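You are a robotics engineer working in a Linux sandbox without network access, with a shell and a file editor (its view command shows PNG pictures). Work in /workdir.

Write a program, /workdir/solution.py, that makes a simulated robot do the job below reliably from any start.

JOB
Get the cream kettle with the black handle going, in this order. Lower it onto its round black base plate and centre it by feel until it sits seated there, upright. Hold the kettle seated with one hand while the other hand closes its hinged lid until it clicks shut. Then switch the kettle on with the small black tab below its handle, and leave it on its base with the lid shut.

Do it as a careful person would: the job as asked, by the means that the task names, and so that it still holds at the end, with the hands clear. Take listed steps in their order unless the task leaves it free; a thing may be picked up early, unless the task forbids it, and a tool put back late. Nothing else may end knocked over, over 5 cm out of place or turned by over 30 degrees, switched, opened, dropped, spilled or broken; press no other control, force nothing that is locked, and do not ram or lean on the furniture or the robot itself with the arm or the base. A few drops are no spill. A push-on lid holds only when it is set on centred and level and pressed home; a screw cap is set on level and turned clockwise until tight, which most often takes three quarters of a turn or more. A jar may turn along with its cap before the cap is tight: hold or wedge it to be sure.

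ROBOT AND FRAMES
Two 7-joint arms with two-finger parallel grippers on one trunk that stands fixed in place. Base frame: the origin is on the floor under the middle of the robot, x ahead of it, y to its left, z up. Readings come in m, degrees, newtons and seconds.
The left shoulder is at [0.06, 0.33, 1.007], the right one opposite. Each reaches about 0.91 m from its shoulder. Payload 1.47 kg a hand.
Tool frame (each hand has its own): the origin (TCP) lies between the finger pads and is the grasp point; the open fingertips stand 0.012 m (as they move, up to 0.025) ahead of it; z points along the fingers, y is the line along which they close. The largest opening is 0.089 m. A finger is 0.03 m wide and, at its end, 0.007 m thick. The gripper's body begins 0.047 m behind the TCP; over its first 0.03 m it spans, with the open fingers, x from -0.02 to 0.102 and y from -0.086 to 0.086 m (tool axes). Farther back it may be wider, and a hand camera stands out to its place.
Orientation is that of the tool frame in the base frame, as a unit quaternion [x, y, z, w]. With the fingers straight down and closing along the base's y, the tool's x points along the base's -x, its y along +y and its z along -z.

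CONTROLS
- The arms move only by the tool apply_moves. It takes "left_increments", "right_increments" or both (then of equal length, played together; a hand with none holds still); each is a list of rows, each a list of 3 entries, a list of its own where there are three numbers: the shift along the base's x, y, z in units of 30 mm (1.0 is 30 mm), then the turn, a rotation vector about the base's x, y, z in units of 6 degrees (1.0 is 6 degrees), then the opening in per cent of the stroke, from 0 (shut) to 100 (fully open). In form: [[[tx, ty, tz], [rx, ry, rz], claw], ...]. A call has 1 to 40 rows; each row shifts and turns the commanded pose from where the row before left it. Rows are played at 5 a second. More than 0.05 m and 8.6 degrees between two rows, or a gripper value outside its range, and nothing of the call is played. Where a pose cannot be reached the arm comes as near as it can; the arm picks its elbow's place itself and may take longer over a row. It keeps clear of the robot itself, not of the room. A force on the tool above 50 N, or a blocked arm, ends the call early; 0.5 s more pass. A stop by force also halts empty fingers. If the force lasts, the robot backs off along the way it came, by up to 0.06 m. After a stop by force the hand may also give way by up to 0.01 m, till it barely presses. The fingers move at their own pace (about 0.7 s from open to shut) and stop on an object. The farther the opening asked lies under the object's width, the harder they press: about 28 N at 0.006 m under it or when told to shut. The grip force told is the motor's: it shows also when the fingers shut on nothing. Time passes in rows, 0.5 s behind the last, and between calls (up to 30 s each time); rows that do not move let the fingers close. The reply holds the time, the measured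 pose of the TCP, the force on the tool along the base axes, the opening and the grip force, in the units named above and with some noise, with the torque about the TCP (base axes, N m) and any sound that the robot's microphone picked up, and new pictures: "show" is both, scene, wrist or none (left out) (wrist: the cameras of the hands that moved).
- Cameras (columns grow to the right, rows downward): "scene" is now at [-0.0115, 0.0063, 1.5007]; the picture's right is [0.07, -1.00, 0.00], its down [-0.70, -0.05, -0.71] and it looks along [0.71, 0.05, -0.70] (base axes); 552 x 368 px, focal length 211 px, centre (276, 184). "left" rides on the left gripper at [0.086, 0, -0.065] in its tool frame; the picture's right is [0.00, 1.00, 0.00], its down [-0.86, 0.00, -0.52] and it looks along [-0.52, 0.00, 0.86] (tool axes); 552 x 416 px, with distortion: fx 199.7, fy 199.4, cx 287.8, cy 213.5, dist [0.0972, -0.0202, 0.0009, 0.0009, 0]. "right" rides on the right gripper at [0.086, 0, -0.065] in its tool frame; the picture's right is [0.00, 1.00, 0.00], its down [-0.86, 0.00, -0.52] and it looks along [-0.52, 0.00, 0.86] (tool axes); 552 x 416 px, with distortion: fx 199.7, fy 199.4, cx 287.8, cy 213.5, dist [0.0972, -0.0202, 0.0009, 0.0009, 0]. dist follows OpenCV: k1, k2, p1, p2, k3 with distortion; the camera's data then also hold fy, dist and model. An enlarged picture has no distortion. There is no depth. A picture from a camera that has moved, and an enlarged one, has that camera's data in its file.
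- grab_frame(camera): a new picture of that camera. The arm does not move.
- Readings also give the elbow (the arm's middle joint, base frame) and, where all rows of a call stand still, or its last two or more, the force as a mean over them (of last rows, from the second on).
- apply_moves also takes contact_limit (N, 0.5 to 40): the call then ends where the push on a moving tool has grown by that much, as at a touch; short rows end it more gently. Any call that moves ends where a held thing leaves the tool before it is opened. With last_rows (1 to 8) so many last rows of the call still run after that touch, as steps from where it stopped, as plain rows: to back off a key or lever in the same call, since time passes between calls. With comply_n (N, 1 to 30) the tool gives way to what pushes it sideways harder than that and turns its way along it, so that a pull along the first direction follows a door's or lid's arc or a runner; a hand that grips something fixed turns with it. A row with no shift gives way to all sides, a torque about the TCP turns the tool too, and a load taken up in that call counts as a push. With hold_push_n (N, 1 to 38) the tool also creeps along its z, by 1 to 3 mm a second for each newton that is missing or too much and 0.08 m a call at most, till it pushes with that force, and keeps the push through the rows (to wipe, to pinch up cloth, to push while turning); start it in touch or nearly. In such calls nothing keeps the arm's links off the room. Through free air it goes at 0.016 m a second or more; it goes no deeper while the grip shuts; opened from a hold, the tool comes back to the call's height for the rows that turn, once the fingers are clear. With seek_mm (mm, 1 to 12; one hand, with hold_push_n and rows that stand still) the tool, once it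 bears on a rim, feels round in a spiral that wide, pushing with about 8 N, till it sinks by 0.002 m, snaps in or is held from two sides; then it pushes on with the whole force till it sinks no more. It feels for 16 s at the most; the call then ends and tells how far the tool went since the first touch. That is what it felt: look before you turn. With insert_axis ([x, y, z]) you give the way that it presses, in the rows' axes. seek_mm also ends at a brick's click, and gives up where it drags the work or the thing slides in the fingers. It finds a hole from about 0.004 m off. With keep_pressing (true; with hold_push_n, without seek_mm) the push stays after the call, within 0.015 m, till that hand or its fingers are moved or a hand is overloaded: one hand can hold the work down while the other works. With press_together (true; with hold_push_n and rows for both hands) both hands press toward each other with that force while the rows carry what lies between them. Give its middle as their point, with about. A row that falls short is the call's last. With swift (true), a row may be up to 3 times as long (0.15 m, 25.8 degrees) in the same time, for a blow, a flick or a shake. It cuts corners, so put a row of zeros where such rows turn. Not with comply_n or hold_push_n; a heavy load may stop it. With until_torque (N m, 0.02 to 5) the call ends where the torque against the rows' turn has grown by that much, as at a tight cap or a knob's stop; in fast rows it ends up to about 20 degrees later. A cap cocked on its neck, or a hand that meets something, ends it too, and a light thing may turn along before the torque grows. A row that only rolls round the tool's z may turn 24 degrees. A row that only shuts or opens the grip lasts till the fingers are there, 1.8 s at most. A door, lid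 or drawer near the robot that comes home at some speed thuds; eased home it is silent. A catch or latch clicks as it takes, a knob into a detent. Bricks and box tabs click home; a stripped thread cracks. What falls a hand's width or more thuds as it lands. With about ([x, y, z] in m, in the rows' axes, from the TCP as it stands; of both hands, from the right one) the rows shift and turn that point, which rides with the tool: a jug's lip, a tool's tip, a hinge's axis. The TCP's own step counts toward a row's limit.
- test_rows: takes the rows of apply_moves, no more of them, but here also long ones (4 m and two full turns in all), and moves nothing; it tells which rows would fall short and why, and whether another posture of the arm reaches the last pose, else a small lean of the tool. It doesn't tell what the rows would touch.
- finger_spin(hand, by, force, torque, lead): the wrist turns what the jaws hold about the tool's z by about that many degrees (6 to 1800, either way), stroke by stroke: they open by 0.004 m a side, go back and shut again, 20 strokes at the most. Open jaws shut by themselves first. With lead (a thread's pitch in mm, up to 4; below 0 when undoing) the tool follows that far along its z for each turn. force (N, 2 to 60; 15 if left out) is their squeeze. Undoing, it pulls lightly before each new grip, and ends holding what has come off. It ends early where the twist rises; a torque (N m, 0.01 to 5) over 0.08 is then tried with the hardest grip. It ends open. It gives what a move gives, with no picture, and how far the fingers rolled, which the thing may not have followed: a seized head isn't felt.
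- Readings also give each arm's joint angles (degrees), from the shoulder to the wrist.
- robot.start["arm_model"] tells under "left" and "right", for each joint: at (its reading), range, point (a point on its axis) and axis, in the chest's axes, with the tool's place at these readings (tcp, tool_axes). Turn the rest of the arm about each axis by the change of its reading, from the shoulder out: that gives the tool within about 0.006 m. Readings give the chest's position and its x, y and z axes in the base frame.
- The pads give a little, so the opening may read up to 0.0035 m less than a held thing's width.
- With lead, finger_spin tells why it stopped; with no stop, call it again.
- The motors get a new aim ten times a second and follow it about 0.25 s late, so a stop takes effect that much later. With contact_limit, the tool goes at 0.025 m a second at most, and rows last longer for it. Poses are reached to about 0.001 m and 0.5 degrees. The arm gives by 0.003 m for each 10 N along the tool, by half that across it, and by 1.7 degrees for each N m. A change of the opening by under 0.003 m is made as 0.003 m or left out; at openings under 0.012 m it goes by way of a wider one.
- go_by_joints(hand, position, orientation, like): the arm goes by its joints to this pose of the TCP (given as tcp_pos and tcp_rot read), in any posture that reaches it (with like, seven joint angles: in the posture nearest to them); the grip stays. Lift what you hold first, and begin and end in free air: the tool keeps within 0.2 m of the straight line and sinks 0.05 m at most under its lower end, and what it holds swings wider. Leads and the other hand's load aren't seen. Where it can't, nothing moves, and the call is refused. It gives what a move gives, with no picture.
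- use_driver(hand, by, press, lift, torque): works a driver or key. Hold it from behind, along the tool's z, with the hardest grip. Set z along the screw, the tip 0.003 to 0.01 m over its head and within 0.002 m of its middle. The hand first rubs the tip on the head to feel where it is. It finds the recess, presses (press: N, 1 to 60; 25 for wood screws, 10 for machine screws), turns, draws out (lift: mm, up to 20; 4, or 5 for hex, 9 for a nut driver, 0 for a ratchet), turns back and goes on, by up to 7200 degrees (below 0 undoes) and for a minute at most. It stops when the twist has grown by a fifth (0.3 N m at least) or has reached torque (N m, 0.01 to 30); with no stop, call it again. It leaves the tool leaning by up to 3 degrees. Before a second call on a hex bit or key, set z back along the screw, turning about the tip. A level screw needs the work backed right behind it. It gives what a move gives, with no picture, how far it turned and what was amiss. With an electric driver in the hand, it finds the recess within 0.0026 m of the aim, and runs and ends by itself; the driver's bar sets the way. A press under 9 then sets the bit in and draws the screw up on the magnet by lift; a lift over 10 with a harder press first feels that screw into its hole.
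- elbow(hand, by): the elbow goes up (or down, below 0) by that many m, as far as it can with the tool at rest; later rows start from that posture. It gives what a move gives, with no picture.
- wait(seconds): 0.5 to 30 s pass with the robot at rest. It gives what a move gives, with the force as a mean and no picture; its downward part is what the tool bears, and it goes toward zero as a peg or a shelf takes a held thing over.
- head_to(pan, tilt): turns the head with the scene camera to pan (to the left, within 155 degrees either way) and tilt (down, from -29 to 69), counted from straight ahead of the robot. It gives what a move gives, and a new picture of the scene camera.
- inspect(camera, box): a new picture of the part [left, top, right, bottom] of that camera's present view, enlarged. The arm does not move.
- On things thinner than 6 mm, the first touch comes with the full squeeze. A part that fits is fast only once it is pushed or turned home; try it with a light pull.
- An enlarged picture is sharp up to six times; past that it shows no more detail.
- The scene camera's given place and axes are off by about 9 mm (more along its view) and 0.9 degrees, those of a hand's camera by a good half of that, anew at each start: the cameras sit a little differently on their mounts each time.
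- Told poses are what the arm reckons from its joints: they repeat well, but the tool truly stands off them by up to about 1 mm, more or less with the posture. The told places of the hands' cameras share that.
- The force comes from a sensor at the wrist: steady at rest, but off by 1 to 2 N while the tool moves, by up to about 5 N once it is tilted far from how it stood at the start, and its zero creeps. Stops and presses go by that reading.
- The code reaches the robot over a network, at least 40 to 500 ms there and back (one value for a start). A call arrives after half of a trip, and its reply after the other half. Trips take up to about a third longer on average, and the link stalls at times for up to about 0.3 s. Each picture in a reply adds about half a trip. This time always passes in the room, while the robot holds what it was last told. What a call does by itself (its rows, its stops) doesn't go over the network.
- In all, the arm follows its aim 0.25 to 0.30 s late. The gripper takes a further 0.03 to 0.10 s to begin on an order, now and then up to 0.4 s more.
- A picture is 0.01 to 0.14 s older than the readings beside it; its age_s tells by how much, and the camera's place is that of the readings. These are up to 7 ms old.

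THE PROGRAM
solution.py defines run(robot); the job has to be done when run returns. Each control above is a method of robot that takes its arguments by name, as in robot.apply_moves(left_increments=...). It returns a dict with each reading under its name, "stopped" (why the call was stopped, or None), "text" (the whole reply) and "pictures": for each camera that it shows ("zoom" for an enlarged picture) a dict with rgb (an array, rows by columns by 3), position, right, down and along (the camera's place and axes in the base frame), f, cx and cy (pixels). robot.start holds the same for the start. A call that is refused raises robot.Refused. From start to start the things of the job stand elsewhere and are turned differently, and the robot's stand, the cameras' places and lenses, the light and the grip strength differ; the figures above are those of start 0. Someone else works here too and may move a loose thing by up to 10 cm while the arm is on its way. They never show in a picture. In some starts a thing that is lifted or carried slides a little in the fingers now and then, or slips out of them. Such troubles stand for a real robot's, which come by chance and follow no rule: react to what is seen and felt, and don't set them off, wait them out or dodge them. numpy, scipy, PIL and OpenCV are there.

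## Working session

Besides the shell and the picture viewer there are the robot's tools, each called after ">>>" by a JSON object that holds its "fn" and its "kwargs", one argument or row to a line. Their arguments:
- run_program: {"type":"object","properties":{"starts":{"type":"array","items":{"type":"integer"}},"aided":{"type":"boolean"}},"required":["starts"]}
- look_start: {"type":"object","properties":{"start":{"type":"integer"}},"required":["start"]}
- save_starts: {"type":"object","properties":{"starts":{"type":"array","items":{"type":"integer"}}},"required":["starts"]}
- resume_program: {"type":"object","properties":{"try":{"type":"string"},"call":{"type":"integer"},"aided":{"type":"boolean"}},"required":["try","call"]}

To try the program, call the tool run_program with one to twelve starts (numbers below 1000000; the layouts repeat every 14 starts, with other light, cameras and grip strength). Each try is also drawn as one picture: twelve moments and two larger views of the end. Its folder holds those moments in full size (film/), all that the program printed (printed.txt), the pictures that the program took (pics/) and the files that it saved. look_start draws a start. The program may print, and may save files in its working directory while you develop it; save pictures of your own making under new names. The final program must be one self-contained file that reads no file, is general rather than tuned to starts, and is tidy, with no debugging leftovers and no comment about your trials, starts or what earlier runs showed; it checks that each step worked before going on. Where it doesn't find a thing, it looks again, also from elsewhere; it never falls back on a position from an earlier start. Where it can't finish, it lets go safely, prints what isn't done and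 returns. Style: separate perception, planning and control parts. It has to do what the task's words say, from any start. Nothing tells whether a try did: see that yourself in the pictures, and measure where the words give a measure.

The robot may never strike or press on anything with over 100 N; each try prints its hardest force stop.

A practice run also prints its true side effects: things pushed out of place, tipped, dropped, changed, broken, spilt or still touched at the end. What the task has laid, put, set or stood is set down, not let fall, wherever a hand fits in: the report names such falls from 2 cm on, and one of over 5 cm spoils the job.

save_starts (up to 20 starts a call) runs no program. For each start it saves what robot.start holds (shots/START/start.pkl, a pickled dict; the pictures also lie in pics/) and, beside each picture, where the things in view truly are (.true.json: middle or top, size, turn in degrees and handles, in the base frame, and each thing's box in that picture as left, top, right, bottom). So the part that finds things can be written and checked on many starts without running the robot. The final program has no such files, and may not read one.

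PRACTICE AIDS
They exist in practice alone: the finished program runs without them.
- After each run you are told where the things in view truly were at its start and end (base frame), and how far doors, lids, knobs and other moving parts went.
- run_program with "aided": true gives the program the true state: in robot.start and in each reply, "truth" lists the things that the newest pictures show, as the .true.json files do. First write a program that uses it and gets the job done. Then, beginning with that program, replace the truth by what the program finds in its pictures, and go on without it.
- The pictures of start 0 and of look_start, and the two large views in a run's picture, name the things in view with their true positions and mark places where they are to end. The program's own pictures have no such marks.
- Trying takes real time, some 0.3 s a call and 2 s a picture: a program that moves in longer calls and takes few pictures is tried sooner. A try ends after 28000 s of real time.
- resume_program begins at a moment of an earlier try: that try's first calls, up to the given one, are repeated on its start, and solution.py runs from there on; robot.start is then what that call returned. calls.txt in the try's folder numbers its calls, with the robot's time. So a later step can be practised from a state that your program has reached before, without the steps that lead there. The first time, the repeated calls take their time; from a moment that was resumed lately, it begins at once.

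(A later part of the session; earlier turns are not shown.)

```bash
cd /workdir/dev; cat p4_plan.py
```

```text
# ======================================================================================
# Planning: what a hand can do at the kettle
# ======================================================================================

HOOK_POINT, HOOK_DEPTH, HOOK_OPENING, HOOK_ROLL = np.array([0.092, 0.0, 0.111]), 0.016, 0.036, 5.0
BAR_POINT, BAR_OPENING = np.array([0.1243, 0.0, 0.11]), 0.05
TAB_POINT = 0.113 * heading(TAB_BEARING) + 0.026 * UP
CARRY_HEIGHT = 0.039
KETTLE_SPHERES = np.array([(0.0, 0.0, 0.04, 0.08), (0.0, 0.0, 0.11, 0.074), (-0.012, 0.0, 0.18, 0.07),
                           (0.05, 0.0, 0.26, 0.06), (*TAB_POINT, 0.018)])


@dataclass(frozen=True, eq=False)
class Stroke:
    """Places, in a thing's frame, that the tool passes at one orientation; the first is in free air."""
    places: np.ndarray
    frame: np.ndarray
    opening: float
    lifts: bool = False

    def on(self, thing):
        return thing.point(self.places), thing.frame @ self.frame

    def poses(self, thing):
        places, frame = self.on(thing)
        return [(place, frame) for place in places]

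    def room(self, kettle, steps=slice(None), touched=()):
        """The hand's least distance from a kettle at the origin; the fingers may meet touched parts."""
        hand = hand_spheres(self.opening)
        centres = self.places[steps, None] + hand[:, :3] @ self.frame.T
        gaps = kettle.distance(centres)
        gaps[:, -FINGER_SPHERES:] = kettle.distance(centres[:, -FINGER_SPHERES:], touched)
        return (gaps - hand[:, 3]).min()


def pressing_corner(frame):
    """From the TCP to the lowest edge of the shut fingertips."""
    return frame @ [-0.014 * np.clip(3.0 * frame[2, 0], -1.0, 1.0), 0.0, 0.024]


def hook_strokes():
    """Level fingers, one above the other, go sideways into the handle's loop."""
    for side in (1.0, -1.0):
        frame = np.column_stack([heading(0.0), np.cross(side * SIDEWAYS, heading(0.0)), side * SIDEWAYS])
        places = HOOK_POINT + np.outer([-0.05, -0.025, HOOK_DEPTH], side * SIDEWAYS)
        yield Stroke(places, frame, FULL_OPENING, lifts=True)


def hold_strokes():
    """The fingers take the handle's upright bar between them."""
    for yaw in range(105, 256, 15):
        for pitch in (0.0, 12.0, 28.0, 45.0):
            frame = tool_frame(yaw, pitch)
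            stroke = Stroke(BAR_POINT - np.outer([0.07, 0.04, 0.005], frame[:, 2]), frame, BAR_OPENING)
            if stroke.room(Kettle(np.zeros(3)), touched=("handle", "body")) > 0.006:
                yield stroke


def lid_strokes():
    """Shut fingers come behind the open lid's knob and follow it down."""
    angles = (LID_OPEN, 70.0, 55.0, 40.0, 25.0, 12.0)
    knob = [lid_point(angle, KNOB_ALONG, KNOB_ABOVE + 0.003) for angle in angles]
    behind = lid_point(LID_OPEN, KNOB_ALONG, KNOB_ABOVE + 0.025)
    for yaw in range(60, 301, 20):
        for pitch, roll in ((20.0, 0.0), (40.0, 0.0), (60.0, 0.0), (85.0, 0.0), (60.0, 180.0), (85.0, 180.0)):
            frame = tool_frame(yaw, pitch, roll)
            tips = np.array([behind + 0.04 * UP - 0.04 * frame[:, 2], behind, *knob])
            stroke = Stroke(tips - pressing_corner(frame), frame, 0.0)
            lids = [Kettle(np.zeros(3), lid=angle) for angle in angles]
            if (stroke.room(lids[0], slice(0, 2)) > 0.003
                    and all(stroke.room(lid, slice(i + 2, i + 3), ("lid",)) > 0.008 for i, lid in enumerate(lids))):
                yield stroke


def switch_strokes():
    """Shut fingers come down on the tab."""
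    for aside in range(-100, 101, 20):
        for pitch, roll in ((30.0, 0.0), (50.0, 0.0), (70.0, 0.0), (88.0, 0.0), (70.0, 180.0), (88.0, 180.0)):
            frame = tool_frame(TAB_BEARING + 180.0 + aside, pitch, roll)
            start = 0.04 * UP - 0.04 * frame[:, 2] + 0.02 * heading(TAB_BEARING)
            tips = TAB_POINT + np.array([start, 0.014 * UP, -0.008 * UP])
            stroke = Stroke(tips - pressing_corner(frame), frame, 0.0)
            if stroke.room(Kettle(np.zeros(3), lid=0.0), touched=("tab",)) > 0.007:
                yield stroke


def watch_strokes():
    """Poses from which a hand's camera looks at what stands at the origin."""
    for yaw, roll in product(range(0, 360, 20), (0.0, 180.0)):
        for pitch, distance in ((15.0, 0.24), (30.0, 0.25), (45.0, 0.29), (30.0, 0.35), (45.0, 0.4), (62.0, 0.42)):
            frame = tool_frame(yaw, pitch, roll)
            yield Stroke((0.06 * UP - distance * frame[:, 2])[None], frame, FULL_OPENING)


# ======================================================================================
# Planning: postures, routes and the order of the job
# ======================================================================================

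PARK = np.array([0.0, -35.0, 0.0, 75.0, 0.0, 110.0, -135.0])
MAST = Balls(np.array([(-0.07, 0.0, z) for z in np.arange(0.9, 1.6, 0.08)]), np.full(9, 0.1))
AMPLE = 0.025


@dataclass(frozen=True)
class Option:
    """One arm's way to make a stroke, and the room that it leaves to spare."""
    hand: str
    stroke: Stroke
    postures: np.ndarray
    margin: float


@dataclass(frozen=True)
class Carry:
    """A way to take the kettle by its handle, bring it through these poses and leave it at the goal."""
    grip: Option
    poses: list
    goal: Kettle
    margin: float


@dataclass(frozen=True)
class Stand:
    """A way for the kettle to stand, the grips that reach it there and the room to work on it."""
    kettle: Kettle
    grips: dict
    margin: float = AMPLE


def toll(margin):
    """What little room costs a plan, counted in carries."""
    return 4.0 * (1.0 - min(margin, AMPLE) / AMPLE) ** 3 if margin > 0 else np.inf


def cheapest_chain(costs, ending_costs):
    """The nodes of the cheapest way from node 0 to any ending; empty where there is none."""
    totals, before = dijkstra(np.where(np.isfinite(costs), costs, 0.0), indices=0, return_predecessors=True)
    chain = [np.argmin(totals + ending_costs)]
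    if not np.isfinite((totals + ending_costs)[chain[0]]):
        return []
    while chain[0] != 0:
        chain.insert(0, before[chain[0]])
    return chain


def varied(options, count):
    """The first so many options whose postures differ clearly."""
    kept = []
    for option in options:
        if len(kept) < count and all(np.abs(option.postures[0] - k.postures[0]).max() > 18.0 for k in kept):
            kept.append(option)
    return kept


def standing(place, yaw, like):
    return replace(like, place=np.array(place), frame=turn(UP * yaw))


class Planner:

    def __init__(self, arms, room):
        self.arms, self.room = arms, room
        self.random = np.random.default_rng(0)
        self.hooks, self.holds = list(hook_strokes()), list(hold_strokes())
        self.lids, self.switches, self.watches = list(lid_strokes()), list(switch_strokes()), list(watch_strokes())
        self.known_base, self.known_seats, self.known_stages = None, [], []

    def parked(self, hand):
        return self.arms[hand].balls(PARK, FULL_OPENING)

    def free_space(self, centres, radii):
        """The least room to spare between spheres (..., sphere, 3) and the counter or what is on it."""
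        return np.minimum((self.room.distance(centres) - radii).min(-1) - 0.004,
                          2.0 * ((centres[..., 2] - radii).min(-1) - self.room.height - 0.009))

    def clearances(self, hand, postures, opening, things=(), touched=None):
        """The room to spare (obstacle, posture); the hand itself may be close to the touched thing."""
        arm, links, count = self.arms[hand], ARM_SPHERES[:, 0], len(ARM_SPHERES)
        shape, postures = postures.shape[:-1], postures.reshape(-1, 7)
        centres, radii = arm.spheres(postures, opening)
        near, far = np.flatnonzero(links <= 2), np.r_[np.flatnonzero(links >= 6), count:len(radii)]
        own = np.linalg.norm(centres[:, near, None] - centres[:, None, far], axis=3)
        spare = [(own - radii[near, None] - radii[far]).min((1, 2)), 0.002 * (arm.leeway(postures) - 3.0),
                 self.free_space(centres[:, 2:], radii[2:])]
        for thing in (MAST, *things):
            gap = 0.015 if isinstance(thing, Balls) else 0.0
            spare.append((thing.distance(centres[:, 2:]) - radii[2:]).min(1) - gap)
        if touched is not None:
            spare.append((touched.distance(centres[:, 2:count]) - radii[2:count]).min(1) - 0.005)
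        return np.reshape(spare, (-1, *shape))

    def margins(self, *arguments):
        return self.clearances(*arguments).min(0)

    def options(self, hand, strokes, thing, things=(), seeds=14, touching=True):
        """The ways in which an arm can make any of the strokes at a thing, the best first."""
        arm, opening, usable = self.arms[hand], strokes[0].opening, []
        spheres = hand_spheres(opening)
        for stroke in strokes:
            places, frame = stroke.on(thing)
            if (np.linalg.norm(places - 0.247 * frame[:, 2] - arm.shoulder, axis=1).max() < 0.71
                    and self.free_space(places[:, None] + spheres[:, :3] @ frame.T, spheres[:, 3]).min() > 0):
                usable += [stroke] * seeds
        if not usable:
            return []
        places, frames = map(np.array, zip(*(stroke.on(thing) for stroke in usable)))
        postures = arm.guesses(places[:, 0] - 0.247 * frames[:, :, 2], self.random)
        postures, miss = arm.solve(postures, places[:, 0], frames, 22)
        solved = np.flatnonzero((miss < 1e-3) & (arm.leeway(postures) > 3.0))
        if not len(solved):
            return []
        frames = np.repeat(frames[solved, None], places.shape[1], 1)
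        tracks, miss = arm.follow(postures[solved], places[solved], frames)
        things = [*things, self.parked(OTHER[hand])]
        margins = self.margins(hand, tracks, opening, things, thing if touching else None).min(1)
        order = np.argsort(2e-5 * np.abs(tracks[:, 0] - PARK).sum(1) - np.minimum(margins, AMPLE))
        return [Option(hand, usable[solved[i]], tracks[i], min(margins[i], AMPLE))
                for i in order if miss[i] < 1e-3 and margins[i] > 0]

    def best_option(self, strokes, thing, things, **how):
        found = [option for hand in HANDS for option in self.options(hand, strokes, thing, things, **how)[:1]]
        return max(found, key=lambda option: option.margin, default=None)

    def hold_and_shut(self, kettle, base, seeds=10):
        """The best pair of a hold on the handle and a stroke on the lid: margin, hold, lid."""
        best = (0.0, None, None)
        for holder in HANDS:
            holds = self.options(holder, self.holds, kettle, [base], seeds)
            lids = self.options(OTHER[holder], self.lids, kettle, [], seeds)[:120] if holds else []
            if not lids:
                continue
            centres, radii = self.arms[OTHER[holder]].spheres(np.vstack([o.postures[::2] for o in lids]), 0.0)
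            for hold in varied(holds, 30):
                gaps = self.arms[holder].balls(hold.postures[-1], BAR_OPENING).distance(centres) - radii
                margins = np.minimum(gaps.reshape(len(lids), -1).min(1) - 0.015, [o.margin for o in lids])
                margin = min(hold.margin, margins.max())
                if margin > best[0] + 0.001:
                    best = (margin, hold, lids[margins.argmax()])
        return best

    def ending(self, kettle, base):
        """The room to spare for shutting the lid and switching on, with the kettle standing so."""
        switch = self.best_option(self.switches, replace(kettle, lid=0.0), [base], seeds=10)
        return min(switch.margin, self.hold_and_shut(kettle, base)[0]) if switch else 0.0

    def grips(self, kettle, base, holding=False):
        """For each hand and way to hook (or hold) the handle, some of the postures in which it can."""
        found = {}
        for hand in HANDS:
            options = self.options(hand, self.hooks, kettle, [base], 60)
            options += self.options(hand, self.holds, kettle, [base], 10) if holding else []
            for option in options:
                found.setdefault((hand, option.stroke), []).append(option)
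        return {key: varied(options, 10) for key, options in found.items()}

    def seats(self, kettle, base):
        """The ways in which the kettle may stand on its base so that the job can be finished."""
        for yaw in range(0, 360, 8):
            seated = standing(base.place + UP * BASE_FLOOR, yaw, kettle)
            grips = self.grips(seated, base)
            margin = self.ending(seated, base) if grips else 0.0
            if margin > 0:
                yield Stand(seated, grips, margin)

    def stages(self, kettle, base):
        """Ways for the kettle to stand on free parts of the counter, to be taken anew."""
        places = level_grid((0.3, 0.8), (-0.6, 0.6), 0.03, self.room.height).reshape(-1, 3)
        places = places[(self.room.bare_around(places) > 0.09) & (base.distance(places) > 0.1)]
        rating = np.minimum(self.room.distance(places + 0.1 * UP), 0.3) - 0.3 * cdist(places, [kettle.place])[:, 0]
        chosen = []
        for place in places[np.argsort(-rating)]:
            if len(chosen) < 6 and all(np.linalg.norm(place - other) > 0.08 for other in chosen):
                chosen.append(place)
        for place in chosen:
            for yaw in range(0, 360, 20):
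                stage = standing(place, yaw, kettle)
                if grips := self.grips(stage, base):
                    yield Stand(stage, grips)

    def swivels(self, kettle, base):
        """The kettle as it stands, and turned on the spot by a hand that holds its handle."""
        for angle in (0.0, -90.0, -65.0, -45.0, -25.0, 25.0, 45.0, 65.0, 90.0):
            turned = standing(kettle.place, kettle.yaw + angle, kettle)
            yield Stand(turned, self.grips(turned, base, holding=True))

    def load_room(self, paths, frames):
        """The kettle's room to spare on each path; the tightness of its two ends is not counted."""
        centres = paths[:, :, None] + KETTLE_SPHERES[:, :3] @ frames.swapaxes(2, 3)
        spare = (self.room.distance(centres) - KETTLE_SPHERES[:, 3]).min(2)
        spare = np.minimum(spare, 0.4 * (self.room.from_edge(paths) - 0.02))
        relief = [AMPLE - spare[:, [end]] - 0.25 * np.linalg.norm(paths - paths[:, [end]], axis=2) for end in (0, -1)]
        return (spare + np.maximum(0.0, np.maximum(*relief))).min(1)

    def carry(self, grips, start, goal, base, turning):
        """The best way to bring the kettle to the goal with one of these grips, turning it so far."""
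        hand, stroke = grips[0].hand, grips[0].stroke
        detours, height = (24, self.room.height + CARRY_HEIGHT) if stroke.lifts else (0, start.place[2])
        share = np.r_[0.5, self.random.uniform(0.0, 1.0, detours)][:, None]
        ends = np.array([[*start.place[:2], 0.0], [*goal.place[:2], 1.0]])
        vias = ends[0] + share * (ends[1] - ends[0])
        vias[1:] += self.random.normal(0.0, 1.0, (detours, 3)) * [0.06, 0.06, 0.3]
        paths = np.concatenate([np.linspace(ends[0], vias, 9), np.linspace(vias, ends[1], 9)[1:]]).swapaxes(0, 1)
        yaws = start.yaw + turning * np.clip(paths[..., 2], 0.0, 1.0)
        frames = turn(yaws.reshape(-1, 1) * UP).reshape(*yaws.shape, 3, 3)
        paths[..., 2] = height
        # The kettle's pose and the tool's place in its frame, on the way and as the hand leaves it.
        leaving = len(stroke.places)
        origins = np.concatenate([paths, np.tile(goal.place, (len(paths), leaving, 1))], 1)
        axes = np.concatenate([frames, np.tile(goal.frame, (len(paths), leaving, 1, 1))], 1)
        held = np.vstack([np.tile(stroke.places[-1], (paths.shape[1], 1)), stroke.places[::-1]])
        places = origins + np.einsum("psij,sj->psi", axes, held)
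        which, path = np.divmod(np.arange(len(grips) * len(paths)), len(paths))
        tracks, miss = self.arms[hand].follow(np.array([o.postures[-1] for o in grips])[which],
                                              places[path], axes[path] @ stroke.frame)
        load = replace(start, place=origins[path].reshape(-1, 1, 3), frame=axes[path].reshape(-1, 3, 3))
        margins = np.min([self.margins(hand, tracks, FULL_OPENING, [base, self.parked(OTHER[hand])], load).min(1),
                          self.load_room(paths, frames)[path], np.array([o.margin for o in grips])[which],
                          0.001 * (55.0 - np.abs(np.diff(tracks, axis=1)).max((1, 2))),
                          np.where(miss < 1e-3, AMPLE, -1.0)], axis=0)
        lengths = np.linalg.norm(np.diff(paths, axis=1), axis=2).sum(1)
        best = np.argmax(margins - 0.01 * lengths[path])
        poses = [standing(place, yaw, start) for place, yaw in zip(paths[path[best]], yaws[path[best]])]
        return Carry(grips[which[best]], poses, goal, margins[best])

    def carries(self, stands, base, goals, trials):
        """The best series of carries from the first stand to one of the last so many, and its cost.

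        Each carry is taken to have room until it is needed; only then is it worked out."""
        costs, ways = np.full((len(stands), len(stands)), np.inf), {}
        for a, b in product(range(len(stands) - goals), range(1, len(stands))):
            short, ways[a, b] = wrap(stands[b].kettle.yaw - stands[a].kettle.yaw), []
            for key in (key for key in stands[a].grips if key in stands[b].grips and a != b):
                taking, leaving = stands[a].grips[key], stands[b].grips[key]
                change = cdist([o.postures[-1] for o in taking], [o.postures[-1] for o in leaving], "chebyshev").min()
                for turning in (short, short - math.copysign(360.0, short)):
                    effort = 1.0 + 0.002 * abs(turning) + (change / 200.0) ** 2
                    if abs(turning) < 240.0:
                        ways[a, b].append([effort + toll(min(taking[0].margin, leaving[0].margin)), effort, key, turning, None])
            costs[a, b] = min((way[0] for way in ways[a, b]), default=np.inf)
        endings = np.r_[np.full(len(stands) - goals, np.inf), [toll(stand.margin) for stand in stands[-goals:]]]
        for _ in range(trials):
            chain = cheapest_chain(costs, endings)
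            legs = [(a, b, min(ways[a, b], key=lambda way: way[0])) for a, b in zip(chain, chain[1:])]
            if not legs:
                break
            if all(way[-1] for *_, way in legs):
                return [way[-1] for *_, way in legs], sum(way[0] for *_, way in legs) + endings[chain[-1]]
            a, b, way = next(leg for leg in legs if not leg[2][-1])
            _, effort, key, turning, _ = way
            carry = self.carry(stands[a].grips[key], stands[a].kettle, stands[b].kettle, base, turning)
            way[0], way[-1] = effort + toll(carry.margin), carry
            costs[a, b] = min(way[0] for way in ways[a, b])
        return [], np.inf

    def next_carry(self, kettle, base):
        """Straight onto the base where there is room for that; else to a pose for a new grip."""
        if self.known_base is None or np.linalg.norm(self.known_base.place - base.place) > 0.01:
            self.known_base, self.known_seats, self.known_stages = base, list(self.seats(kettle, base)), []
        start, seats = Stand(kettle, self.grips(kettle, base)), self.known_seats
        if not seats:
            raise NoRoom("the arms have no room to work at the base")
        plans = [self.carries([start, *seats], base, len(seats), 60)]
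        if plans[0][1] > 2.8:
            self.known_stages = self.known_stages or list(self.stages(kettle, base))
            plans.append(self.carries([start, *self.known_stages, *seats], base, len(seats), 400))
        if plans[-1][1] > 4.0:
            plans.append(self.carries([*self.swivels(kettle, base), *self.known_stages, *seats], base, len(seats), 400))
        carries = min(plans, key=lambda plan: plan[1])[0]
        if not carries:
            raise NoRoom("the arms have no room to bring the kettle to its base")
        return carries[0]

    def lookouts(self, hand, kettle, base, things):
        """Postures in which a hand's camera sees much of the base's edge and the kettle's foot."""
        def sight(option):
            places, frame = option.stroke.on(Thing(base.place))
            eye, rating = places[0] + frame @ HAND_CAMERA, option.margin
            for thing, other in ((base, kettle), (kettle, base)):
                points = thing.edges(eye)[0]
                points = points[points[:, 2] < thing.place[2] + 0.03]
                hidden = [blocker.hides(points, eye) for blocker in (other, self.room, *things)]
                rating *= np.sum(~np.any(hidden, axis=0))
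            return rating / np.linalg.norm(eye - base.place)

        firsts = {}
        for option in self.options(hand, self.watches, Thing(base.place), [kettle, base, *things], 6, False):
            firsts.setdefault(id(option.stroke), option)
        return [option.postures[0] for option in varied(sorted(firsts.values(), key=sight, reverse=True), 3)]

    def route(self, hand, start, goal, opening, things):
        """Postures from start to goal, between which the arm can go straight by its joints."""
        arm, ends = self.arms[hand], np.array([start, goal], float)
        at_ends = self.clearances(hand, ends, opening, things)
        if at_ends[:, 1].min() < -0.008:
            raise Trouble(f"the {hand} arm has no room where it is to go")
        places, frames = arm.forward(ends)[:2]
        weights = np.array([1.0, 1.0, 0.7, 0.7, 0.4, 0.4, 0.25])

        def passable(a, b, demand):
            """Near an end of the route, an obstacle may be as close as it is at that end."""
            way = np.linspace(a, b, 3 + int(np.linalg.norm((b - a) * weights) / 1.5))
            from_ends = cdist(way * weights, ends * weights)
            needed = np.minimum(demand, (at_ends[:, None] - 0.003 + 0.03 * demand * from_ends).min(2))
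            return np.all(self.clearances(hand, way, opening, things) > needed)

        for demand in (0.02, 0.02, 0.012, 0.012, 0.005, 0.005):
            shifts = (self.random.normal(0.0, 0.05, (60, 2, 3)) + 0.15 * UP - 0.05 * frames[:, :, 2]) * self.random.uniform(0.2, 1.5, (60, 2, 1))
            raised = arm.solve(np.tile(ends, (60, 1)), (places + shifts).reshape(-1, 3), np.tile(frames, (60, 1, 1)), 6)[0]
            mixed = self.random.dirichlet([0.7] * 3, 200) @ np.vstack([ends, PARK])
            nodes = np.vstack([PARK, raised, mixed + self.random.normal(0.0, 22.0, mixed.shape)])
            nodes = np.vstack([ends, nodes[self.margins(hand, nodes, opening, things) > demand + 0.004]])
            lengths, passed = cdist(nodes * weights, nodes * weights), set()
            lengths = lengths + lengths ** 2 / 500.0 + 5.0
            for _ in range(500):
                chain = cheapest_chain(lengths, np.where(np.arange(len(nodes)) == 1, 0.0, np.inf))
                if not chain:
                    break
                for a, b in zip(chain, chain[1:]):
                    if (a, b) not in passed and not passable(nodes[a], nodes[b], demand):
                        lengths[a, b] = lengths[b, a] = np.inf
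                        break
                    passed.add((a, b))
                else:
                    return nodes[chain]
        raise Trouble(f"the {hand} arm has no free way")
```

```bash
cd /workdir/dev; cat p5_body.py
```

```text
# ======================================================================================
# Control: the robot's motions and senses
# ======================================================================================

class Body:
    """The robot's controls, with the poses and openings last asked of its hands."""

    def __init__(self, robot):
        self.robot, self.reading, self.sounds = robot, robot.start, []
        self.arms = {hand: Arm(robot.start, hand) for hand in HANDS}
        self.aim = {hand: self.pose(hand) for hand in HANDS}
        self.asked_opening = {hand: self.opening(hand) for hand in HANDS}
        self.mounts = {camera: np.zeros(6) for camera in (*HANDS, "scene")}
        self.first_balls = [self.balls(hand) for hand in HANDS]

    def pose(self, hand):
        frame = Rotation.from_quat(self.reading[f"{hand}_tcp_rot"]).as_matrix()
        return np.array(self.reading[f"{hand}_tcp_pos"]), frame

    def posture(self, hand):
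        return np.array(self.reading[f"{hand}_joint angles"])

    def opening(self, hand):
        return self.reading[f"{hand}_opening"]

    def force(self, hand):
        return np.array(self.reading.get(f"{hand}_mean force", self.reading[f"{hand}_ft_force"]))

    def balls(self, hand):
        return self.arms[hand].balls(self.posture(hand), self.opening(hand))

    def note(self, reply):
        """Keeps a reply's readings and sounds; returns why the motion was stopped, if it was."""
        self.reading = reply
        if "heard" in reply:
            self.sounds.append(str(reply["heard"]))
        return reply["stopped"]

    def rest(self, seconds=0.5):
        self.note(self.robot.wait(seconds=seconds))

    def glide(self, hand, poses, pace=0.02, opening=None, rest=0, limit=None):
        """Takes the tool through poses (place, frame) at pace metres a row, then rests some rows."""
        if opening is not None:
            self.asked_opening[hand] = opening
        claw = float(np.clip(100.0 * self.asked_opening[hand] / FULL_OPENING, 0.0, 100.0))
        rows, way = [], [self.aim[hand]]
        for next_place, next_frame in poses:
            place, frame = way[-1]
            shift, twist = next_place - place, turn_between(frame, next_frame)
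            count = math.ceil(max(np.linalg.norm(shift), 0.004 * np.linalg.norm(twist), 1e-6) / pace)
            rows += [[(shift / count / 0.03).tolist(), (twist / count / 6.0).tolist(), claw]] * count
            way += [(place + share * shift, turn(share * twist) @ frame) for share in np.linspace(0, 1, 5 * count)]
        rows += [[[0.0] * 3, [0.0] * 3, claw]] * rest
        self.aim[hand] = way[-1]
        guard = {} if limit is None else {"contact_limit": limit}
        for first in range(0, len(rows), 40):
            stopped = self.note(self.robot.apply_moves(**{f"{hand}_increments": rows[first:first + 40]}, **guard))
            if stopped:
                # After a touch the robot's aim stays on the way; after other stops it is where the tool is.
                here = self.pose(hand)
                self.aim[hand] = min(way, key=lambda pose: pose_gap(pose, here)) if "line" in stopped else here
                raise Trouble(f"the {hand} hand was {stopped.split(';')[0]}")

    def settle(self, hand):
        """Takes the pose of a hand that bears no load as the one asked of it."""
        self.aim[hand] = self.pose(hand)

    def shift(self, hand, by, **how):
        place, frame = self.aim[hand]
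        self.glide(hand, [(place + by, frame)], **how)

    def grip(self, hand, opening):
        self.glide(hand, [], opening=opening, rest=3)

    def hop(self, hand, posture):
        """Goes straight by the joints to a posture."""
        arm = self.arms[hand]
        for step in arm.steps(self.posture(hand), posture):
            place, frame = arm.pose(step)
            try:
                stopped = self.note(self.robot.go_by_joints(
                    hand=hand, position=place.tolist(), like=step.tolist(),
                    orientation=Rotation.from_matrix(frame).as_quat().tolist()))
            except self.robot.Refused as refusal:
                raise Trouble(f"the {hand} arm refused a way") from refusal
            self.aim[hand] = self.pose(hand) if stopped else (place, frame)
            if stopped:
                raise Trouble(f"the {hand} arm was {stopped.split(';')[0]}")
            planned, taken = arm.spheres([step, self.posture(hand)], 0.0)[0]
            if np.linalg.norm(taken - planned, axis=1).max() > 0.05:
                raise Trouble(f"the {hand} arm took another posture")

    def press(self, hand, lowest, most, since):
        """Pushes down in small steps till it has touched and something has clicked since that sound.

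        It goes no lower and no harder than told. Returns whether it touched and heard a click."""
        self.rest()
        free, touched = self.force(hand), False
        for _ in range(70):
            self.shift(hand, -0.002 * UP, rest=2)
            push = (self.force(hand) - free)[2]
            clicked = any("click" in sound for sound in self.sounds[since:])
            touched = touched or push > 1.2
            if (touched and clicked) or push > most or self.pose(hand)[0][2] < lowest:
                break
        return touched, clicked

    def view_of(self, camera, picture):
        return View(camera, picture, self.mounts, [self.balls(hand) for hand in HANDS])

    def picture(self, camera):
        return self.view_of(camera, self.robot.grab_frame(camera=camera)["pictures"][camera])

    def face(self, point):
        """Turns the head toward a point; returns its picture."""
        tilt = math.degrees(math.atan2(1.5 - point[2], math.hypot(*point[:2])))
        reply = self.robot.head_to(pan=bearing(point), tilt=min(tilt, 60.0))
        self.note(reply)
        return self.view_of("scene", reply["pictures"]["scene"])

    def close_up(self, view, point, radius):
        """An enlarged picture of a point's surroundings, where that shows more than the view itself."""
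        pixel, inside = view.project(point)
        half = view.focal[0] * radius / np.linalg.norm(point - view.placed()[0])
        if not inside or half > 130:
            return view
        box = np.r_[np.maximum(pixel - half, 0), np.minimum(pixel + half, view.size)].astype(int)
        return self.view_of(view.camera, self.robot.inspect(camera=view.camera, box=box.tolist())["pictures"]["zoom"])
```

```bash
cd /workdir/dev; cat p6_job.py; cat p7_debug.py; cat build.sh
```

```text
# ======================================================================================
# Control: looking and going about
# ======================================================================================

# Places for a hand to look from: bearing off the counter's middle, reach, rise, pitch and wrist roll.
SURVEYS = (((-10.0, 0.33, 0.285, 75.0, -165.0), (0.0, 0.56, 0.295, 55.0, 0.0), (35.0, 0.37, 0.32, 80.0, 125.0)),
           ((-15.0, 0.45, 0.3, 65.0, -30.0), (15.0, 0.48, 0.3, 60.0, 160.0), (25.0, 0.42, 0.32, 70.0, 30.0)))
WHOLE_AREA = ((0.25, 1.0), (-0.8, 0.8))
# How far a thing may be from where it is expected: three shifts and three turns.
STANDING = (0.006, 0.006, 0.004, 0.3, 0.3, 4.0)
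HANGING = (0.006, 0.006, 0.006, 3.0, 3.0, 5.0)
SEATED = (0.006, 0.006, 0.0004, 0.15, 0.15, 4.0)
LYING = (0.005, 0.005, 0.002, 0.1, 0.1, 0.0)


def survey_postures(arm, middle, stations):
    facing = bearing(middle - arm.shoulder)
    for aside, reach, rise, pitch, roll in stations:
        yaw = facing + OUTWARD[arm.hand] * aside
        guess = [-OUTWARD[arm.hand] * yaw, -10.0, 0.0, 70.0, 0.0, 70.0, 0.0]
        place = arm.shoulder + reach * heading(yaw) + rise * UP
        yield np.r_[arm.solve(guess, place, tool_frame(yaw, pitch), 30)[0][0, :6], roll]


class Scout:
    """Keeps track of the room, the kettle and its base, and takes the arms about among them."""

    def __init__(self, body):
        self.body, self.stations = body, cycle(SURVEYS)
        self.kettle = self.base = self.planner = None
        self.outdated = True

    def survey(self):
        """Looks the counter over with all cameras, each time from other places than the last."""
        body, stations = self.body, next(self.stations)
        early = [View(camera, picture, body.mounts, body.first_balls)
                 for camera, picture in body.robot.start["pictures"].items()]
        views = [body.face(rough_counter(early))]
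        middle = rough_counter(early + views)
        for hand in HANDS:
            for posture in survey_postures(body.arms[hand], middle, stations):
                body.hop(hand, posture)
                body.rest()
                views.append(body.picture(hand))
            body.hop(hand, PARK)
        height = calibrate(early + views, body.mounts)
        kettle = find(Kettle(UP * height, lid=self.kettle.lid if self.kettle else LID_OPEN), views, *WHOLE_AREA)
        base = kettle and find(Base(UP * height), views, *WHOLE_AREA, [kettle])
        if base is None:
            raise Trouble("the kettle and its base were not both found")
        room = Room(views if self.planner else early + views, height, [kettle, base])
        self.kettle, self.base = kettle, Base(base.place * LEVEL + height * UP)
        self.planner, self.outdated = Planner(body.arms, room), False

    def pictures(self, hands, point, radius):
        """Whole pictures and close-ups of a point's surroundings, from the head and these hands."""
        whole = [self.body.face(point)] + [self.body.picture(hand) for hand in hands]
        return whole, [self.body.close_up(view, point, radius) for view in whole]

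    def sight(self, thing, spread, hands, other, reach):
        """A thing's pose in new pictures; where it is no longer seen, it is searched for within reach."""
        middle, radius = (0.12 * UP, 0.19) if isinstance(thing, Kettle) else (0.01 * UP, 0.13)
        name = type(thing).__name__.lower()
        for _ in range(2):
            whole, close = self.pictures(hands, thing.point(middle), radius)
            if fitted := recognise(thing, close, spread, [other]):
                return fitted
            x, y, _ = thing.place
            thing = reach and find(thing, whole, (x - reach, x + reach), (y - reach, y + reach), [other])
            if not thing:
                break
        raise Trouble(f"the {name} is not seen")

    def see_kettle(self, hands=(), spread=STANDING, reach=0.15):
        self.kettle = self.sight(self.kettle, spread, hands, self.base, reach)

    def see_base(self):
        base = Base(self.base.place * LEVEL + self.planner.room.height * UP)
        self.base = self.sight(base, LYING, (), self.kettle, 0.15)

    def see_both(self, hands, resting=False):
        """Looks at the kettle's foot and the base together; returns whether both were seen."""
        close = self.pictures(hands, self.base.place + 0.06 * UP, 0.17)[1]
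        (kettle, base), shifted = fit([self.kettle, self.base], close, [HANGING, LYING])
        if resting and kettle.tilt < 1.5:
            kettle = standing(kettle.place * LEVEL + (base.place[2] + BASE_FLOOR) * UP, kettle.yaw, kettle)
            (kettle, base), shifted = fit([kettle, base], close, [SEATED, SEATED[:5] + (0.0,)])
        found = [support(kettle, shifted, [base]), support(base, shifted, [kettle])]
        if any(count < 12 or share < 0.5 for count, share in found):
            return False
        self.kettle, self.base = kettle, base
        return True

    def watch(self, hand, resting=False):
        """Takes a free hand to a place from which it sees the kettle's foot and the base."""
        for posture in self.planner.lookouts(hand, self.kettle, self.base, [self.body.balls(OTHER[hand])]):
            with suppress(Trouble):
                self.go(hand, posture)
            if self.see_both(HANDS, resting):
                return
        raise Trouble("the kettle and its base are not seen together")

    def floor(self):
        """The height at which the kettle's foot would stand, where it is now."""
        over_base = self.base.distance(self.kettle.place * LEVEL + self.base.place[2] * UP) < SKIRT_RADIUS
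        return self.base.place[2] + BASE_FLOOR * over_base

    def ground_kettle(self):
        """Takes the kettle to stand upright on what is under it."""
        self.kettle = standing(self.kettle.place * LEVEL + self.floor() * UP, self.kettle.yaw, self.kettle)

    def correct_level(self):
        """Corrects the counter's height by the foot of a kettle that stands on it, seen from close by."""
        rise = self.kettle.place[2] - self.planner.room.height
        if abs(rise) < 0.01:
            self.planner.room.height += rise
            self.base = Base(self.base.place * LEVEL + self.planner.room.height * UP)

    def off_seat(self):
        """The shift that would bring the kettle onto the middle of its base."""
        return self.base.place + UP * BASE_FLOOR - self.kettle.place

    def go(self, hand, posture):
        """Takes an arm to a posture, clear of everything known."""
        body, way = self.body, [posture]
        if np.abs(body.posture(hand) - posture).max() < 3.0:
            return
        if self.planner:
            things = [self.kettle, self.base, body.balls(OTHER[hand])]
            way = self.planner.route(hand, body.posture(hand), posture, body.opening(hand), things)[1:]
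        for step in way:
            body.hop(hand, step)

    def park(self, *hands):
        """Parks the arms; where the first has no free way, the second goes first."""
        with suppress(Trouble):
            self.go(hands[0], PARK)
        for hand in hands[::-1]:
            self.go(hand, PARK)

    def approach(self, option, opening=None):
        """Brings a hand to the start of a stroke and lines it up with the kettle as seen from there."""
        body, hand = self.body, option.hand
        body.grip(hand, opening or option.stroke.opening)
        self.go(hand, option.postures[0])
        planned = body.aim[hand]
        for _ in range(2):
            self.see_kettle([hand])
            poses = option.stroke.poses(self.kettle.upright())
            if pose_gap(poses[0], planned) > 0.025:
                raise Trouble("the kettle has been moved")
            gap = pose_gap(poses[0], body.aim[hand])
            body.glide(hand, poses[:1])
            if gap < 0.008:
                break
        self.correct_level()
        return poses

    def back_out(self, option, **how):
        """Draws a hand straight back till it is as far from the kettle as at the start of its stroke."""
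        place, frame = self.body.aim[option.hand]
        depth = (place - option.stroke.poses(self.kettle.upright())[0][0]) @ frame[:, 2]
        self.body.shift(option.hand, -max(0.0, depth) * frame[:, 2], pace=0.01, **how)


# ======================================================================================
# Control: carrying the kettle
# ======================================================================================

LEAST_WEIGHT, RESTING_LOAD = 9.0, 3.0


class Hook:
    """A hand in the handle's loop. While the kettle hangs on it, its known pose follows the hand."""

    def __init__(self, scout, option):
        self.scout, self.body, self.hand, self.option = scout, scout.body, option.hand, option
        self.empty, self.grasp, self.trail = self.body.force(self.hand), None, []

    def stroke_poses(self):
        return self.option.stroke.poses(self.scout.kettle.upright())

    def load(self):
        return (self.empty - self.body.force(self.hand))[2]

    def note_grasp(self):
        place, frame = self.body.pose(self.hand)
        self.grasp = (self.scout.kettle.place - place) @ frame, frame.T @ self.scout.kettle.frame

    def move(self, poses, **how):
        try:
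            self.body.glide(self.hand, poses, **how)
        finally:
            if self.grasp is not None:
                place, frame = self.body.pose(self.hand)
                self.scout.kettle = replace(self.scout.kettle, place=place + frame @ self.grasp[0],
                                            frame=frame @ self.grasp[1])

    def shift(self, by, **how):
        place, frame = self.body.aim[self.hand]
        self.move([(place + by, frame)], **how)

    def enter(self):
        self.body.glide(self.hand, self.stroke_poses(), pace=0.01, limit=5.0, rest=2)
        self.empty = self.body.force(self.hand)
        if pose_gap(self.body.pose(self.hand), self.body.aim[self.hand]) > 0.005:
            raise Trouble("the fingers did not get into the handle")

    def lift(self, height):
        """Spreads the fingers and lifts; the wrist rolls to make up for the kettle's sag."""
        body, hand, kettle = self.body, self.hand, self.scout.kettle
        place, frame = self.stroke_poses()[-1]
        body.glide(hand, [(place, frame)])
        self.note_grasp()
        body.grip(hand, FULL_OPENING)
        rolled = turn(HOOK_ROLL * heading(kettle.yaw + 90.0)) @ frame
        self.move([(place + 0.008 * UP, rolled), (place + (height + 0.003) * UP, rolled)], pace=0.005, rest=3)
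        self.scout.kettle = replace(kettle, place=kettle.place + height * UP)
        self.note_grasp()
        if self.load() < LEAST_WEIGHT:
            raise Trouble("the kettle did not come up")
        with suppress(Trouble):
            self.scout.see_kettle([hand], HANGING, reach=0.0)
        self.note_grasp()

    def carry(self, poses):
        """Takes the kettle through poses, at the height and with the wrist's roll that it has."""
        place, frame = self.body.aim[self.hand]
        kettle, way = self.scout.kettle, []
        for pose in poses:
            turned = turn(UP * wrap(pose.yaw - kettle.yaw))
            way.append((pose.place * LEVEL + turned @ (place - kettle.place * LEVEL), turned @ frame))
        for first in range(0, len(way), 2):
            self.trail.append(self.body.aim[self.hand])
            self.move(way[first:first + 2], pace=0.006, limit=6.0, rest=2)
            if pose_gap(self.body.pose(self.hand), self.body.aim[self.hand]) > 0.014:
                raise Trouble("the arm fell short with the kettle")
            if self.load() < LEAST_WEIGHT:
                raise Trouble("the kettle no longer hangs freely")

    def unload(self):
        """Sinks in small steps till the hand bears no weight, giving way to whatever pushes it aside."""
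        before = self.body.force(self.hand)
        for _ in range(40):
            if self.load() < RESTING_LOAD:
                return
            push = self.body.force(self.hand) - before
            give = 0.001 * unit(push * LEVEL) if np.linalg.norm(push[:2]) > 2.0 else 0.0
            self.shift(give - (0.0015 if push[2] > 1.5 else 0.0025) * UP, rest=2)
        raise Trouble("the kettle did not come to rest")

    def set_down(self):
        """Lowers the kettle by feel till it stands, and lets it go."""
        scout = self.scout
        self.body.rest()
        if self.load() > LEAST_WEIGHT:
            with suppress(Trouble):
                self.shift(min(0.0, scout.floor() + 0.01 - scout.kettle.place[2]) * UP, pace=0.004, limit=4.0, rest=2)
        self.unload()
        self.body.grip(self.hand, HOOK_OPENING)
        self.grasp, self.trail = None, []
        self.unload()
        self.body.settle(self.hand)
        scout.ground_kettle()

    def withdraw(self):
        """Takes the hand out; a kettle that still hangs on it first goes back to where it stood."""
        self.body.rest()
        if self.grasp is not None and self.load() > LEAST_WEIGHT:
            with suppress(Trouble):
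                self.scout.park(OTHER[self.hand])
                while self.trail:
                    self.move([self.trail.pop()], pace=0.006, limit=6.0)
        if self.grasp is not None or self.load() > RESTING_LOAD:
            self.set_down()
        self.scout.back_out(self.option, limit=6.0, rest=2)
        if self.load() > RESTING_LOAD:
            raise Trouble("the kettle is caught on the fingers")


# ======================================================================================
# Control: the job
# ======================================================================================

WELL_CENTRED, WITHIN_RIM = 0.003, 0.0065
ATTEMPTS = 10


class Job:
    """The three steps, each of which checks its own result and leaves the hands in free air."""

    def __init__(self, robot):
        self.body = Body(robot)
        self.scout = Scout(self.body)
        self.seated = self.lid_shut = self.switched_on = False
        self.hook = None

    def left_to_do(self):
        steps = {"seat the kettle on its base": self.seated, "shut the lid": self.lid_shut,
                 "switch the kettle on": self.switched_on}
        return [step for step, done in steps.items() if not done]

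    def unhook(self):
        if self.hook:
            self.hook.withdraw()
            self.hook = None

    def clear_hands(self):
        self.unhook()
        self.scout.park(*HANDS)

    def take_stock(self):
        """Parks the hands and sees where the kettle and its base are now."""
        scout = self.scout
        self.clear_hands()
        try:
            if not scout.outdated:
                scout.ground_kettle()
                scout.see_kettle(spread=STANDING if self.seated else HANGING)
                if np.linalg.norm(scout.off_seat()) > 0.05:
                    scout.see_base()
        except Trouble:
            scout.outdated = True
        if scout.outdated:
            scout.survey()
        if np.linalg.norm(scout.off_seat()[:2]) > 2 * WITHIN_RIM:
            self.seated = self.switched_on = False

    @contextmanager
    def holding(self, option):
        """A hand holds the handle's bar; afterwards it lets go and draws back."""
        body, hand = self.body, option.hand
        poses = self.scout.approach(option)
        try:
            body.glide(hand, poses, pace=0.01, limit=5.0)
            body.grip(hand, 0.0)
            self.check_hold(hand)
            yield
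            self.check_hold(hand)
        finally:
            body.grip(hand, BAR_OPENING)
            self.scout.back_out(option)

    def check_hold(self, hand):
        if not 1.2 * HANDLE_RADIUS < self.body.opening(hand) < 3.0 * HANDLE_RADIUS:
            raise Trouble("the hand does not hold the handle")

    def seat(self):
        """Brings the kettle to its base, by way of other poses where it needs a new grip."""
        scout = self.scout
        for _ in range(7):
            carry = scout.planner.next_carry(scout.kettle.upright(), scout.base)
            scout.park(OTHER[carry.grip.hand])
            if carry.grip.stroke.lifts:
                self.carry(carry)
            else:
                self.swivel(carry)
            if self.seated:
                return
            scout.see_kettle([carry.grip.hand])
        raise Trouble("the kettle did not get to its base")

    def swivel(self, carry):
        scout, grip = self.scout, carry.grip
        with self.holding(grip):
            for pose in carry.poses[2::2]:
                scout.kettle = standing(scout.kettle.place, pose.yaw, scout.kettle)
                self.body.glide(grip.hand, grip.stroke.poses(scout.kettle)[-1:], pace=0.005, limit=14.0)

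    def carry(self, carry):
        scout = self.scout
        scout.approach(carry.grip, HOOK_OPENING)
        hook = self.hook = Hook(scout, carry.grip)
        hook.enter()
        hook.lift(scout.base.place[2] + CARRY_HEIGHT - scout.floor())
        hook.carry(carry.poses)
        if scout.base.distance(carry.goal.place) < 0:
            self.centre(hook, carry.goal.yaw)
        else:
            hook.set_down()
        self.unhook()

    def centre(self, hook, yaw):
        """Lowers the kettle onto its base; where it sits off the middle, it is lifted and set anew."""
        scout, watcher, allowance = self.scout, OTHER[hook.hand], np.zeros(3)
        for tolerance in (WELL_CENTRED, WELL_CENTRED, 0.0045, WITHIN_RIM):
            if hook.grasp is None:
                hook.lift(0.016)
            if not (allowance.any() and scout.see_both(HANDS)):
                scout.watch(watcher)
            hook.note_grasp()
            hook.carry([standing(scout.base.place + allowance, yaw, scout.kettle)])
            hook.set_down()
            if not scout.see_both(HANDS, resting=True):
                scout.watch(watcher, resting=True)
            miss = scout.off_seat() * LEVEL
            if np.linalg.norm(miss) < tolerance and scout.kettle.tilt < 1.5:
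                self.seated = True
                return
            allowance = np.clip(allowance + 0.6 * miss, -0.004, 0.004)
        raise Trouble("the kettle does not sit in the middle of its base")

    def shut_lid(self):
        """Holds the kettle by its handle while the other hand tips the lid and presses it home."""
        scout, body = self.scout, self.body
        _, hold, lid = scout.planner.hold_and_shut(scout.kettle.upright(), scout.base, 24)
        if hold is None:
            self.seated = False
            raise NoRoom("the arms have no room to shut the lid")
        scout.park(lid.hand)
        with self.holding(hold):
            self.push_lid(lid)
        scout.park(lid.hand, hold.hand)

    def push_lid(self, option):
        scout, body, hand = self.scout, self.body, option.hand
        body.grip(hand, 0.0)
        scout.go(hand, option.postures[0])
        poses, since = option.stroke.poses(scout.kettle.upright()), len(body.sounds)
        try:
            body.glide(hand, poses, pace=0.006, limit=8.0)
            scout.kettle = replace(scout.kettle, lid=0.0)
            self.lid_shut = all(body.press(hand, poses[-1][0][2] - 0.045, 43.0, since))
        finally:
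            place, frame = body.aim[hand]
            body.glide(hand, [(place * LEVEL + poses[3][0][2] * UP, frame)] if place[2] < poses[3][0][2] else [], pace=0.01)
        if not self.lid_shut:
            raise Trouble("the lid did not click")

    def switch_on(self):
        """Presses the tab down, then feels for it once more to be sure that it has stayed down."""
        scout, body = self.scout, self.body
        option = scout.planner.best_option(scout.planner.switches, scout.kettle.upright(), [scout.base], seeds=30)
        if option is None:
            self.seated = False
            raise NoRoom("the arms have no room to press the switch")
        hand, poses = option.hand, scout.approach(option)
        try:
            body.glide(hand, poses[:2], pace=0.01, limit=5.0)
            if not body.press(hand, poses[2][0][2] - 0.008, 25.0, len(body.sounds))[1]:
                raise Trouble("the switch did not click")
            level = body.pose(hand)[0][2]
            body.glide(hand, poses[1:2], pace=0.005, rest=5)
            if any(body.press(hand, level + 0.003, 3.0, len(body.sounds))):
                self.seated = False
                raise Trouble("the switch did not stay down")
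            self.switched_on = True
        finally:
            body.glide(hand, poses[1::-1], pace=0.01)

    def work(self):
        self.take_stock()
        if not self.seated:
            self.seat()
        if not self.lid_shut:
            self.shut_lid()
        if not self.switched_on:
            self.switch_on()
        self.take_stock()


def run(robot):
    job, failures = Job(robot), (Trouble, robot.Refused, ValueError)
    for _ in range(ATTEMPTS):
        try:
            job.work()
        except failures as trouble:
            print(f"Setback: {trouble}.")
            job.scout.outdated |= isinstance(trouble, NoRoom)
        else:
            if not job.left_to_do():
                break
    for _ in range(3):
        with suppress(*failures):
            job.clear_hands()
    left = job.left_to_do()
    print(f"Not done: {', '.join(left)}." if left else "The kettle is on its base, shut and switched on.")


# ---- practice logging (not part of the program) ----
import time as _time, traceback as _tb, pickle as _pk
np.set_printoptions(precision=1, suppress=True, linewidth=200)
_T = {}
_out = open('log.txt', 'w')
_print = print
def print(*a):
    _print(*a, file=_out, flush=True)
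    if str(a[0]).startswith(('Setback', 'Not done', 'The kettle is', 'Traceback')): _print(*a)
_LOG = []
class _Tap:
    def __init__(s, r): s.r = r; s.start = r.start; s.Refused = r.Refused; s.n = 0; s.t = 0; s.see(r.start); s.arms = {h: Arm(r.start, h) for h in HANDS}
    def see(s, rep):
        for t in rep.get('truth') or []: _T[t['name']] = t
        if 'heard' in rep: print(f'   [{s.n}] heard', rep['heard'])
        if rep.get('stopped'): print(f'   [{s.n}] STOP', rep['stopped'])
        s.t = rep.get('t', s.t)
        if 'left_joint angles' in rep: s.last = rep
    def __getattr__(s, k):
        def f(**kw):
            s.n += 1
            try: rep = getattr(s.r, k)(**kw)
            except s.r.Refused as e:
                print(f'   [{s.n}] REFUSED', k, str(e)[:200]); raise
            if k == 'go_by_joints':
                got = np.array(rep[kw['hand'] + '_joint angles']); arm = s.arms[kw['hand']]
                c = arm.spheres([got, kw['like']], 0.0)[0]; d = np.linalg.norm(c[0]-c[1], axis=1).max()
                if d > 0.012: print(f'   [{s.n}] HOP {1000*d:.0f} mm', kw['hand'], s.last[kw['hand'] + '_joint angles'], '->', np.round(kw['like']), 'got', got.round())
            s.see(rep); return rep
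        return f
_tap = None
def _say(*a): print(f'[{_tap.n} t{_tap.t:.0f}]', *a)
def _true():
    if 'kettle' not in _T: return None
    k = _T['kettle']; b = _T['kettle base']
    ax = np.array(k['centre']) - 0.0315 * heading(k['yaw']) - 0.098 * UP
    bb = np.array(b.get('top', b.get('centre'))); bb[2] = 0.86
    return ax, k['yaw'], k.get('tilt'), bb
def _state(sc):
    k, b = sc.kettle, sc.base
    if k is None or b is None: return ''
    s = f'K {1000*k.place} yaw {k.yaw:.1f} tilt {k.tilt:.1f} B {1000*b.place}'
    t = _true()
    if t: s += f' | errK {1000*(k.place-t[0])} {wrap(k.yaw-t[1]):.1f} tilt {t[2]} errB {1000*(b.place-t[3])} true off {1000*(t[0]-t[3])} lid {_T.get("kettle lid",{}).get("now")} sw {_T.get("kettle switch",{}).get("now")}'
    return s
def _wrap(cls, name, after):
    f = getattr(cls, name)
    def g(self, *a, **kw):
        t0 = _time.process_time()
        try: r = f(self, *a, **kw)
        except Trouble as e:
            _say(name, 'TROUBLE', e); raise
        _say(name, after(self, r, *a), f'({_time.process_time()-t0:.0f}s)' if _time.process_time()-t0 > 3 else ''); return r
    setattr(cls, name, g)
for _n in ('survey', 'see_kettle', 'see_base', 'see_both'): _wrap(Scout, _n, lambda s, r, *a: f'{r if r is not None else ""} ' + _state(s))
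_wrap(Scout, 'go', lambda s, r, h, q: f'{h} {q.round()} off {np.abs(s.body.posture(h)-q).max():.0f}')
for _n in ('enter', 'lift', 'carry', 'set_down', 'withdraw'):
    _wrap(Hook, _n, lambda s, r, *a: f'F {s.body.force(s.hand)-s.empty} T {s.body.reading[s.hand+"_wrist_torque"]} q {s.body.posture(s.hand).round()} gap {1000*pose_gap(s.body.pose(s.hand), s.body.aim[s.hand]):.1f}')
_wrap(Planner, 'next_carry', lambda s, c, *a: f'{c.grip.hand} lifts {c.grip.stroke.lifts} m {1000*c.margin:.0f} -> {1000*c.goal.place} {c.goal.yaw:.0f}')
_wrap(Body, 'press', lambda s, r, h, *a: f'{r} {h} {1000*s.pose(h)[0]} F {s.force(h)}')
_wrap(Job, 'check_hold', lambda s, r, h: f'{s.body.opening(h)} F {s.body.force(h)}')
_wrap(Job, 'swivel', lambda s, r, c: f'F {s.body.force(c.grip.hand)}')
_support = support
def support(thing, views, others=()):
    r = _support(thing, views, others); _LOG.append(f'{type(thing).__name__[0]}{r[0]}/{r[1]:.2f}'); return r
_state0 = _state
def _state(sc):
    s = _state0(sc) + ' sup ' + ' '.join(_LOG[-4:]); _LOG.clear(); return s
_glide = Body.glide
def _g(self, hand, poses, **kw):
    _glide(self, hand, poses, **kw)
    if kw.get('rest') == 2 or kw.get('limit') == 14: print('        ', hand[0], 1000*self.pose(hand)[0], 'aim', round(1000*self.aim[hand][0][2],1), 'F', self.force(hand))
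Body.glide = _g
_pics = Scout.pictures
_SHOTS = []
def _p(self, hands, point, radius):
    r = _pics(self, hands, point, radius); _SHOTS.append(dict(n=_tap.n, views=[v._src for v in r[0]+r[1]], K=(self.kettle.place, self.kettle.frame, self.kettle.lid), B=self.base.place, true=_true(), q={h: (self.body.posture(h), self.body.opening(h)) for h in HANDS}, mounts=dict(self.body.mounts))); return r
Scout.pictures = _p
_vo = Body.view_of
def _v(self, camera, picture):
    v = _vo(self, camera, picture); v._src = (camera, picture); return v
Body.view_of = _v
_hs = Planner.hold_and_shut
def _h(self, k, b, seeds=10):
    r = _hs(self, k, b, seeds)
    if seeds > 10: _say('hold_and_shut', round(1000*r[0]), r[1] and r[1].hand)
    return r
Planner.hold_and_shut = _h
_run = run
def run(robot):
    global _tap
    _tap = _Tap(robot)
    try: _run(_tap)
    except Exception: print(_tb.format_exc()[-900:])
    _say('end')
    _pk.dump(dict(shots=_SHOTS, start={k: v for k, v in robot.start.items() if k != 'pictures'}), open('shots.pkl', 'wb'))
cd /workdir/dev; cat p0_head.py p1_view.py p2_things.py p2b_map.py p3_arm.py p4_plan.py p5_body.py p6_job.py > final.py
if [ "$1" = final ]; then cp final.py ../solution.py; else cat final.py p7_debug.py > ../solution.py; fi
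python3 -c "import ast;ast.parse(open('/workdir/solution.py').read())"; python3 -m pyflakes final.py 2>/dev/null; wc -l final.py
```

```bash
cd /workdir; ls runs/024_start111 runs/024_start111/film | head -40; ls runs | grep -v start | head
```

```text
runs/024_start111:
calls.txt
film
film.png
log.txt
pics
printed.txt
shots.pkl
solution.py

runs/024_start111/film:
00_0s.png
01_21s.png
02_44s.png
03_63s.png
04_102s.png
05_126s.png
06_158s.png
07_193s.png
08_236s.png
09_276s.png
10_326s.png
11_370s.png
```

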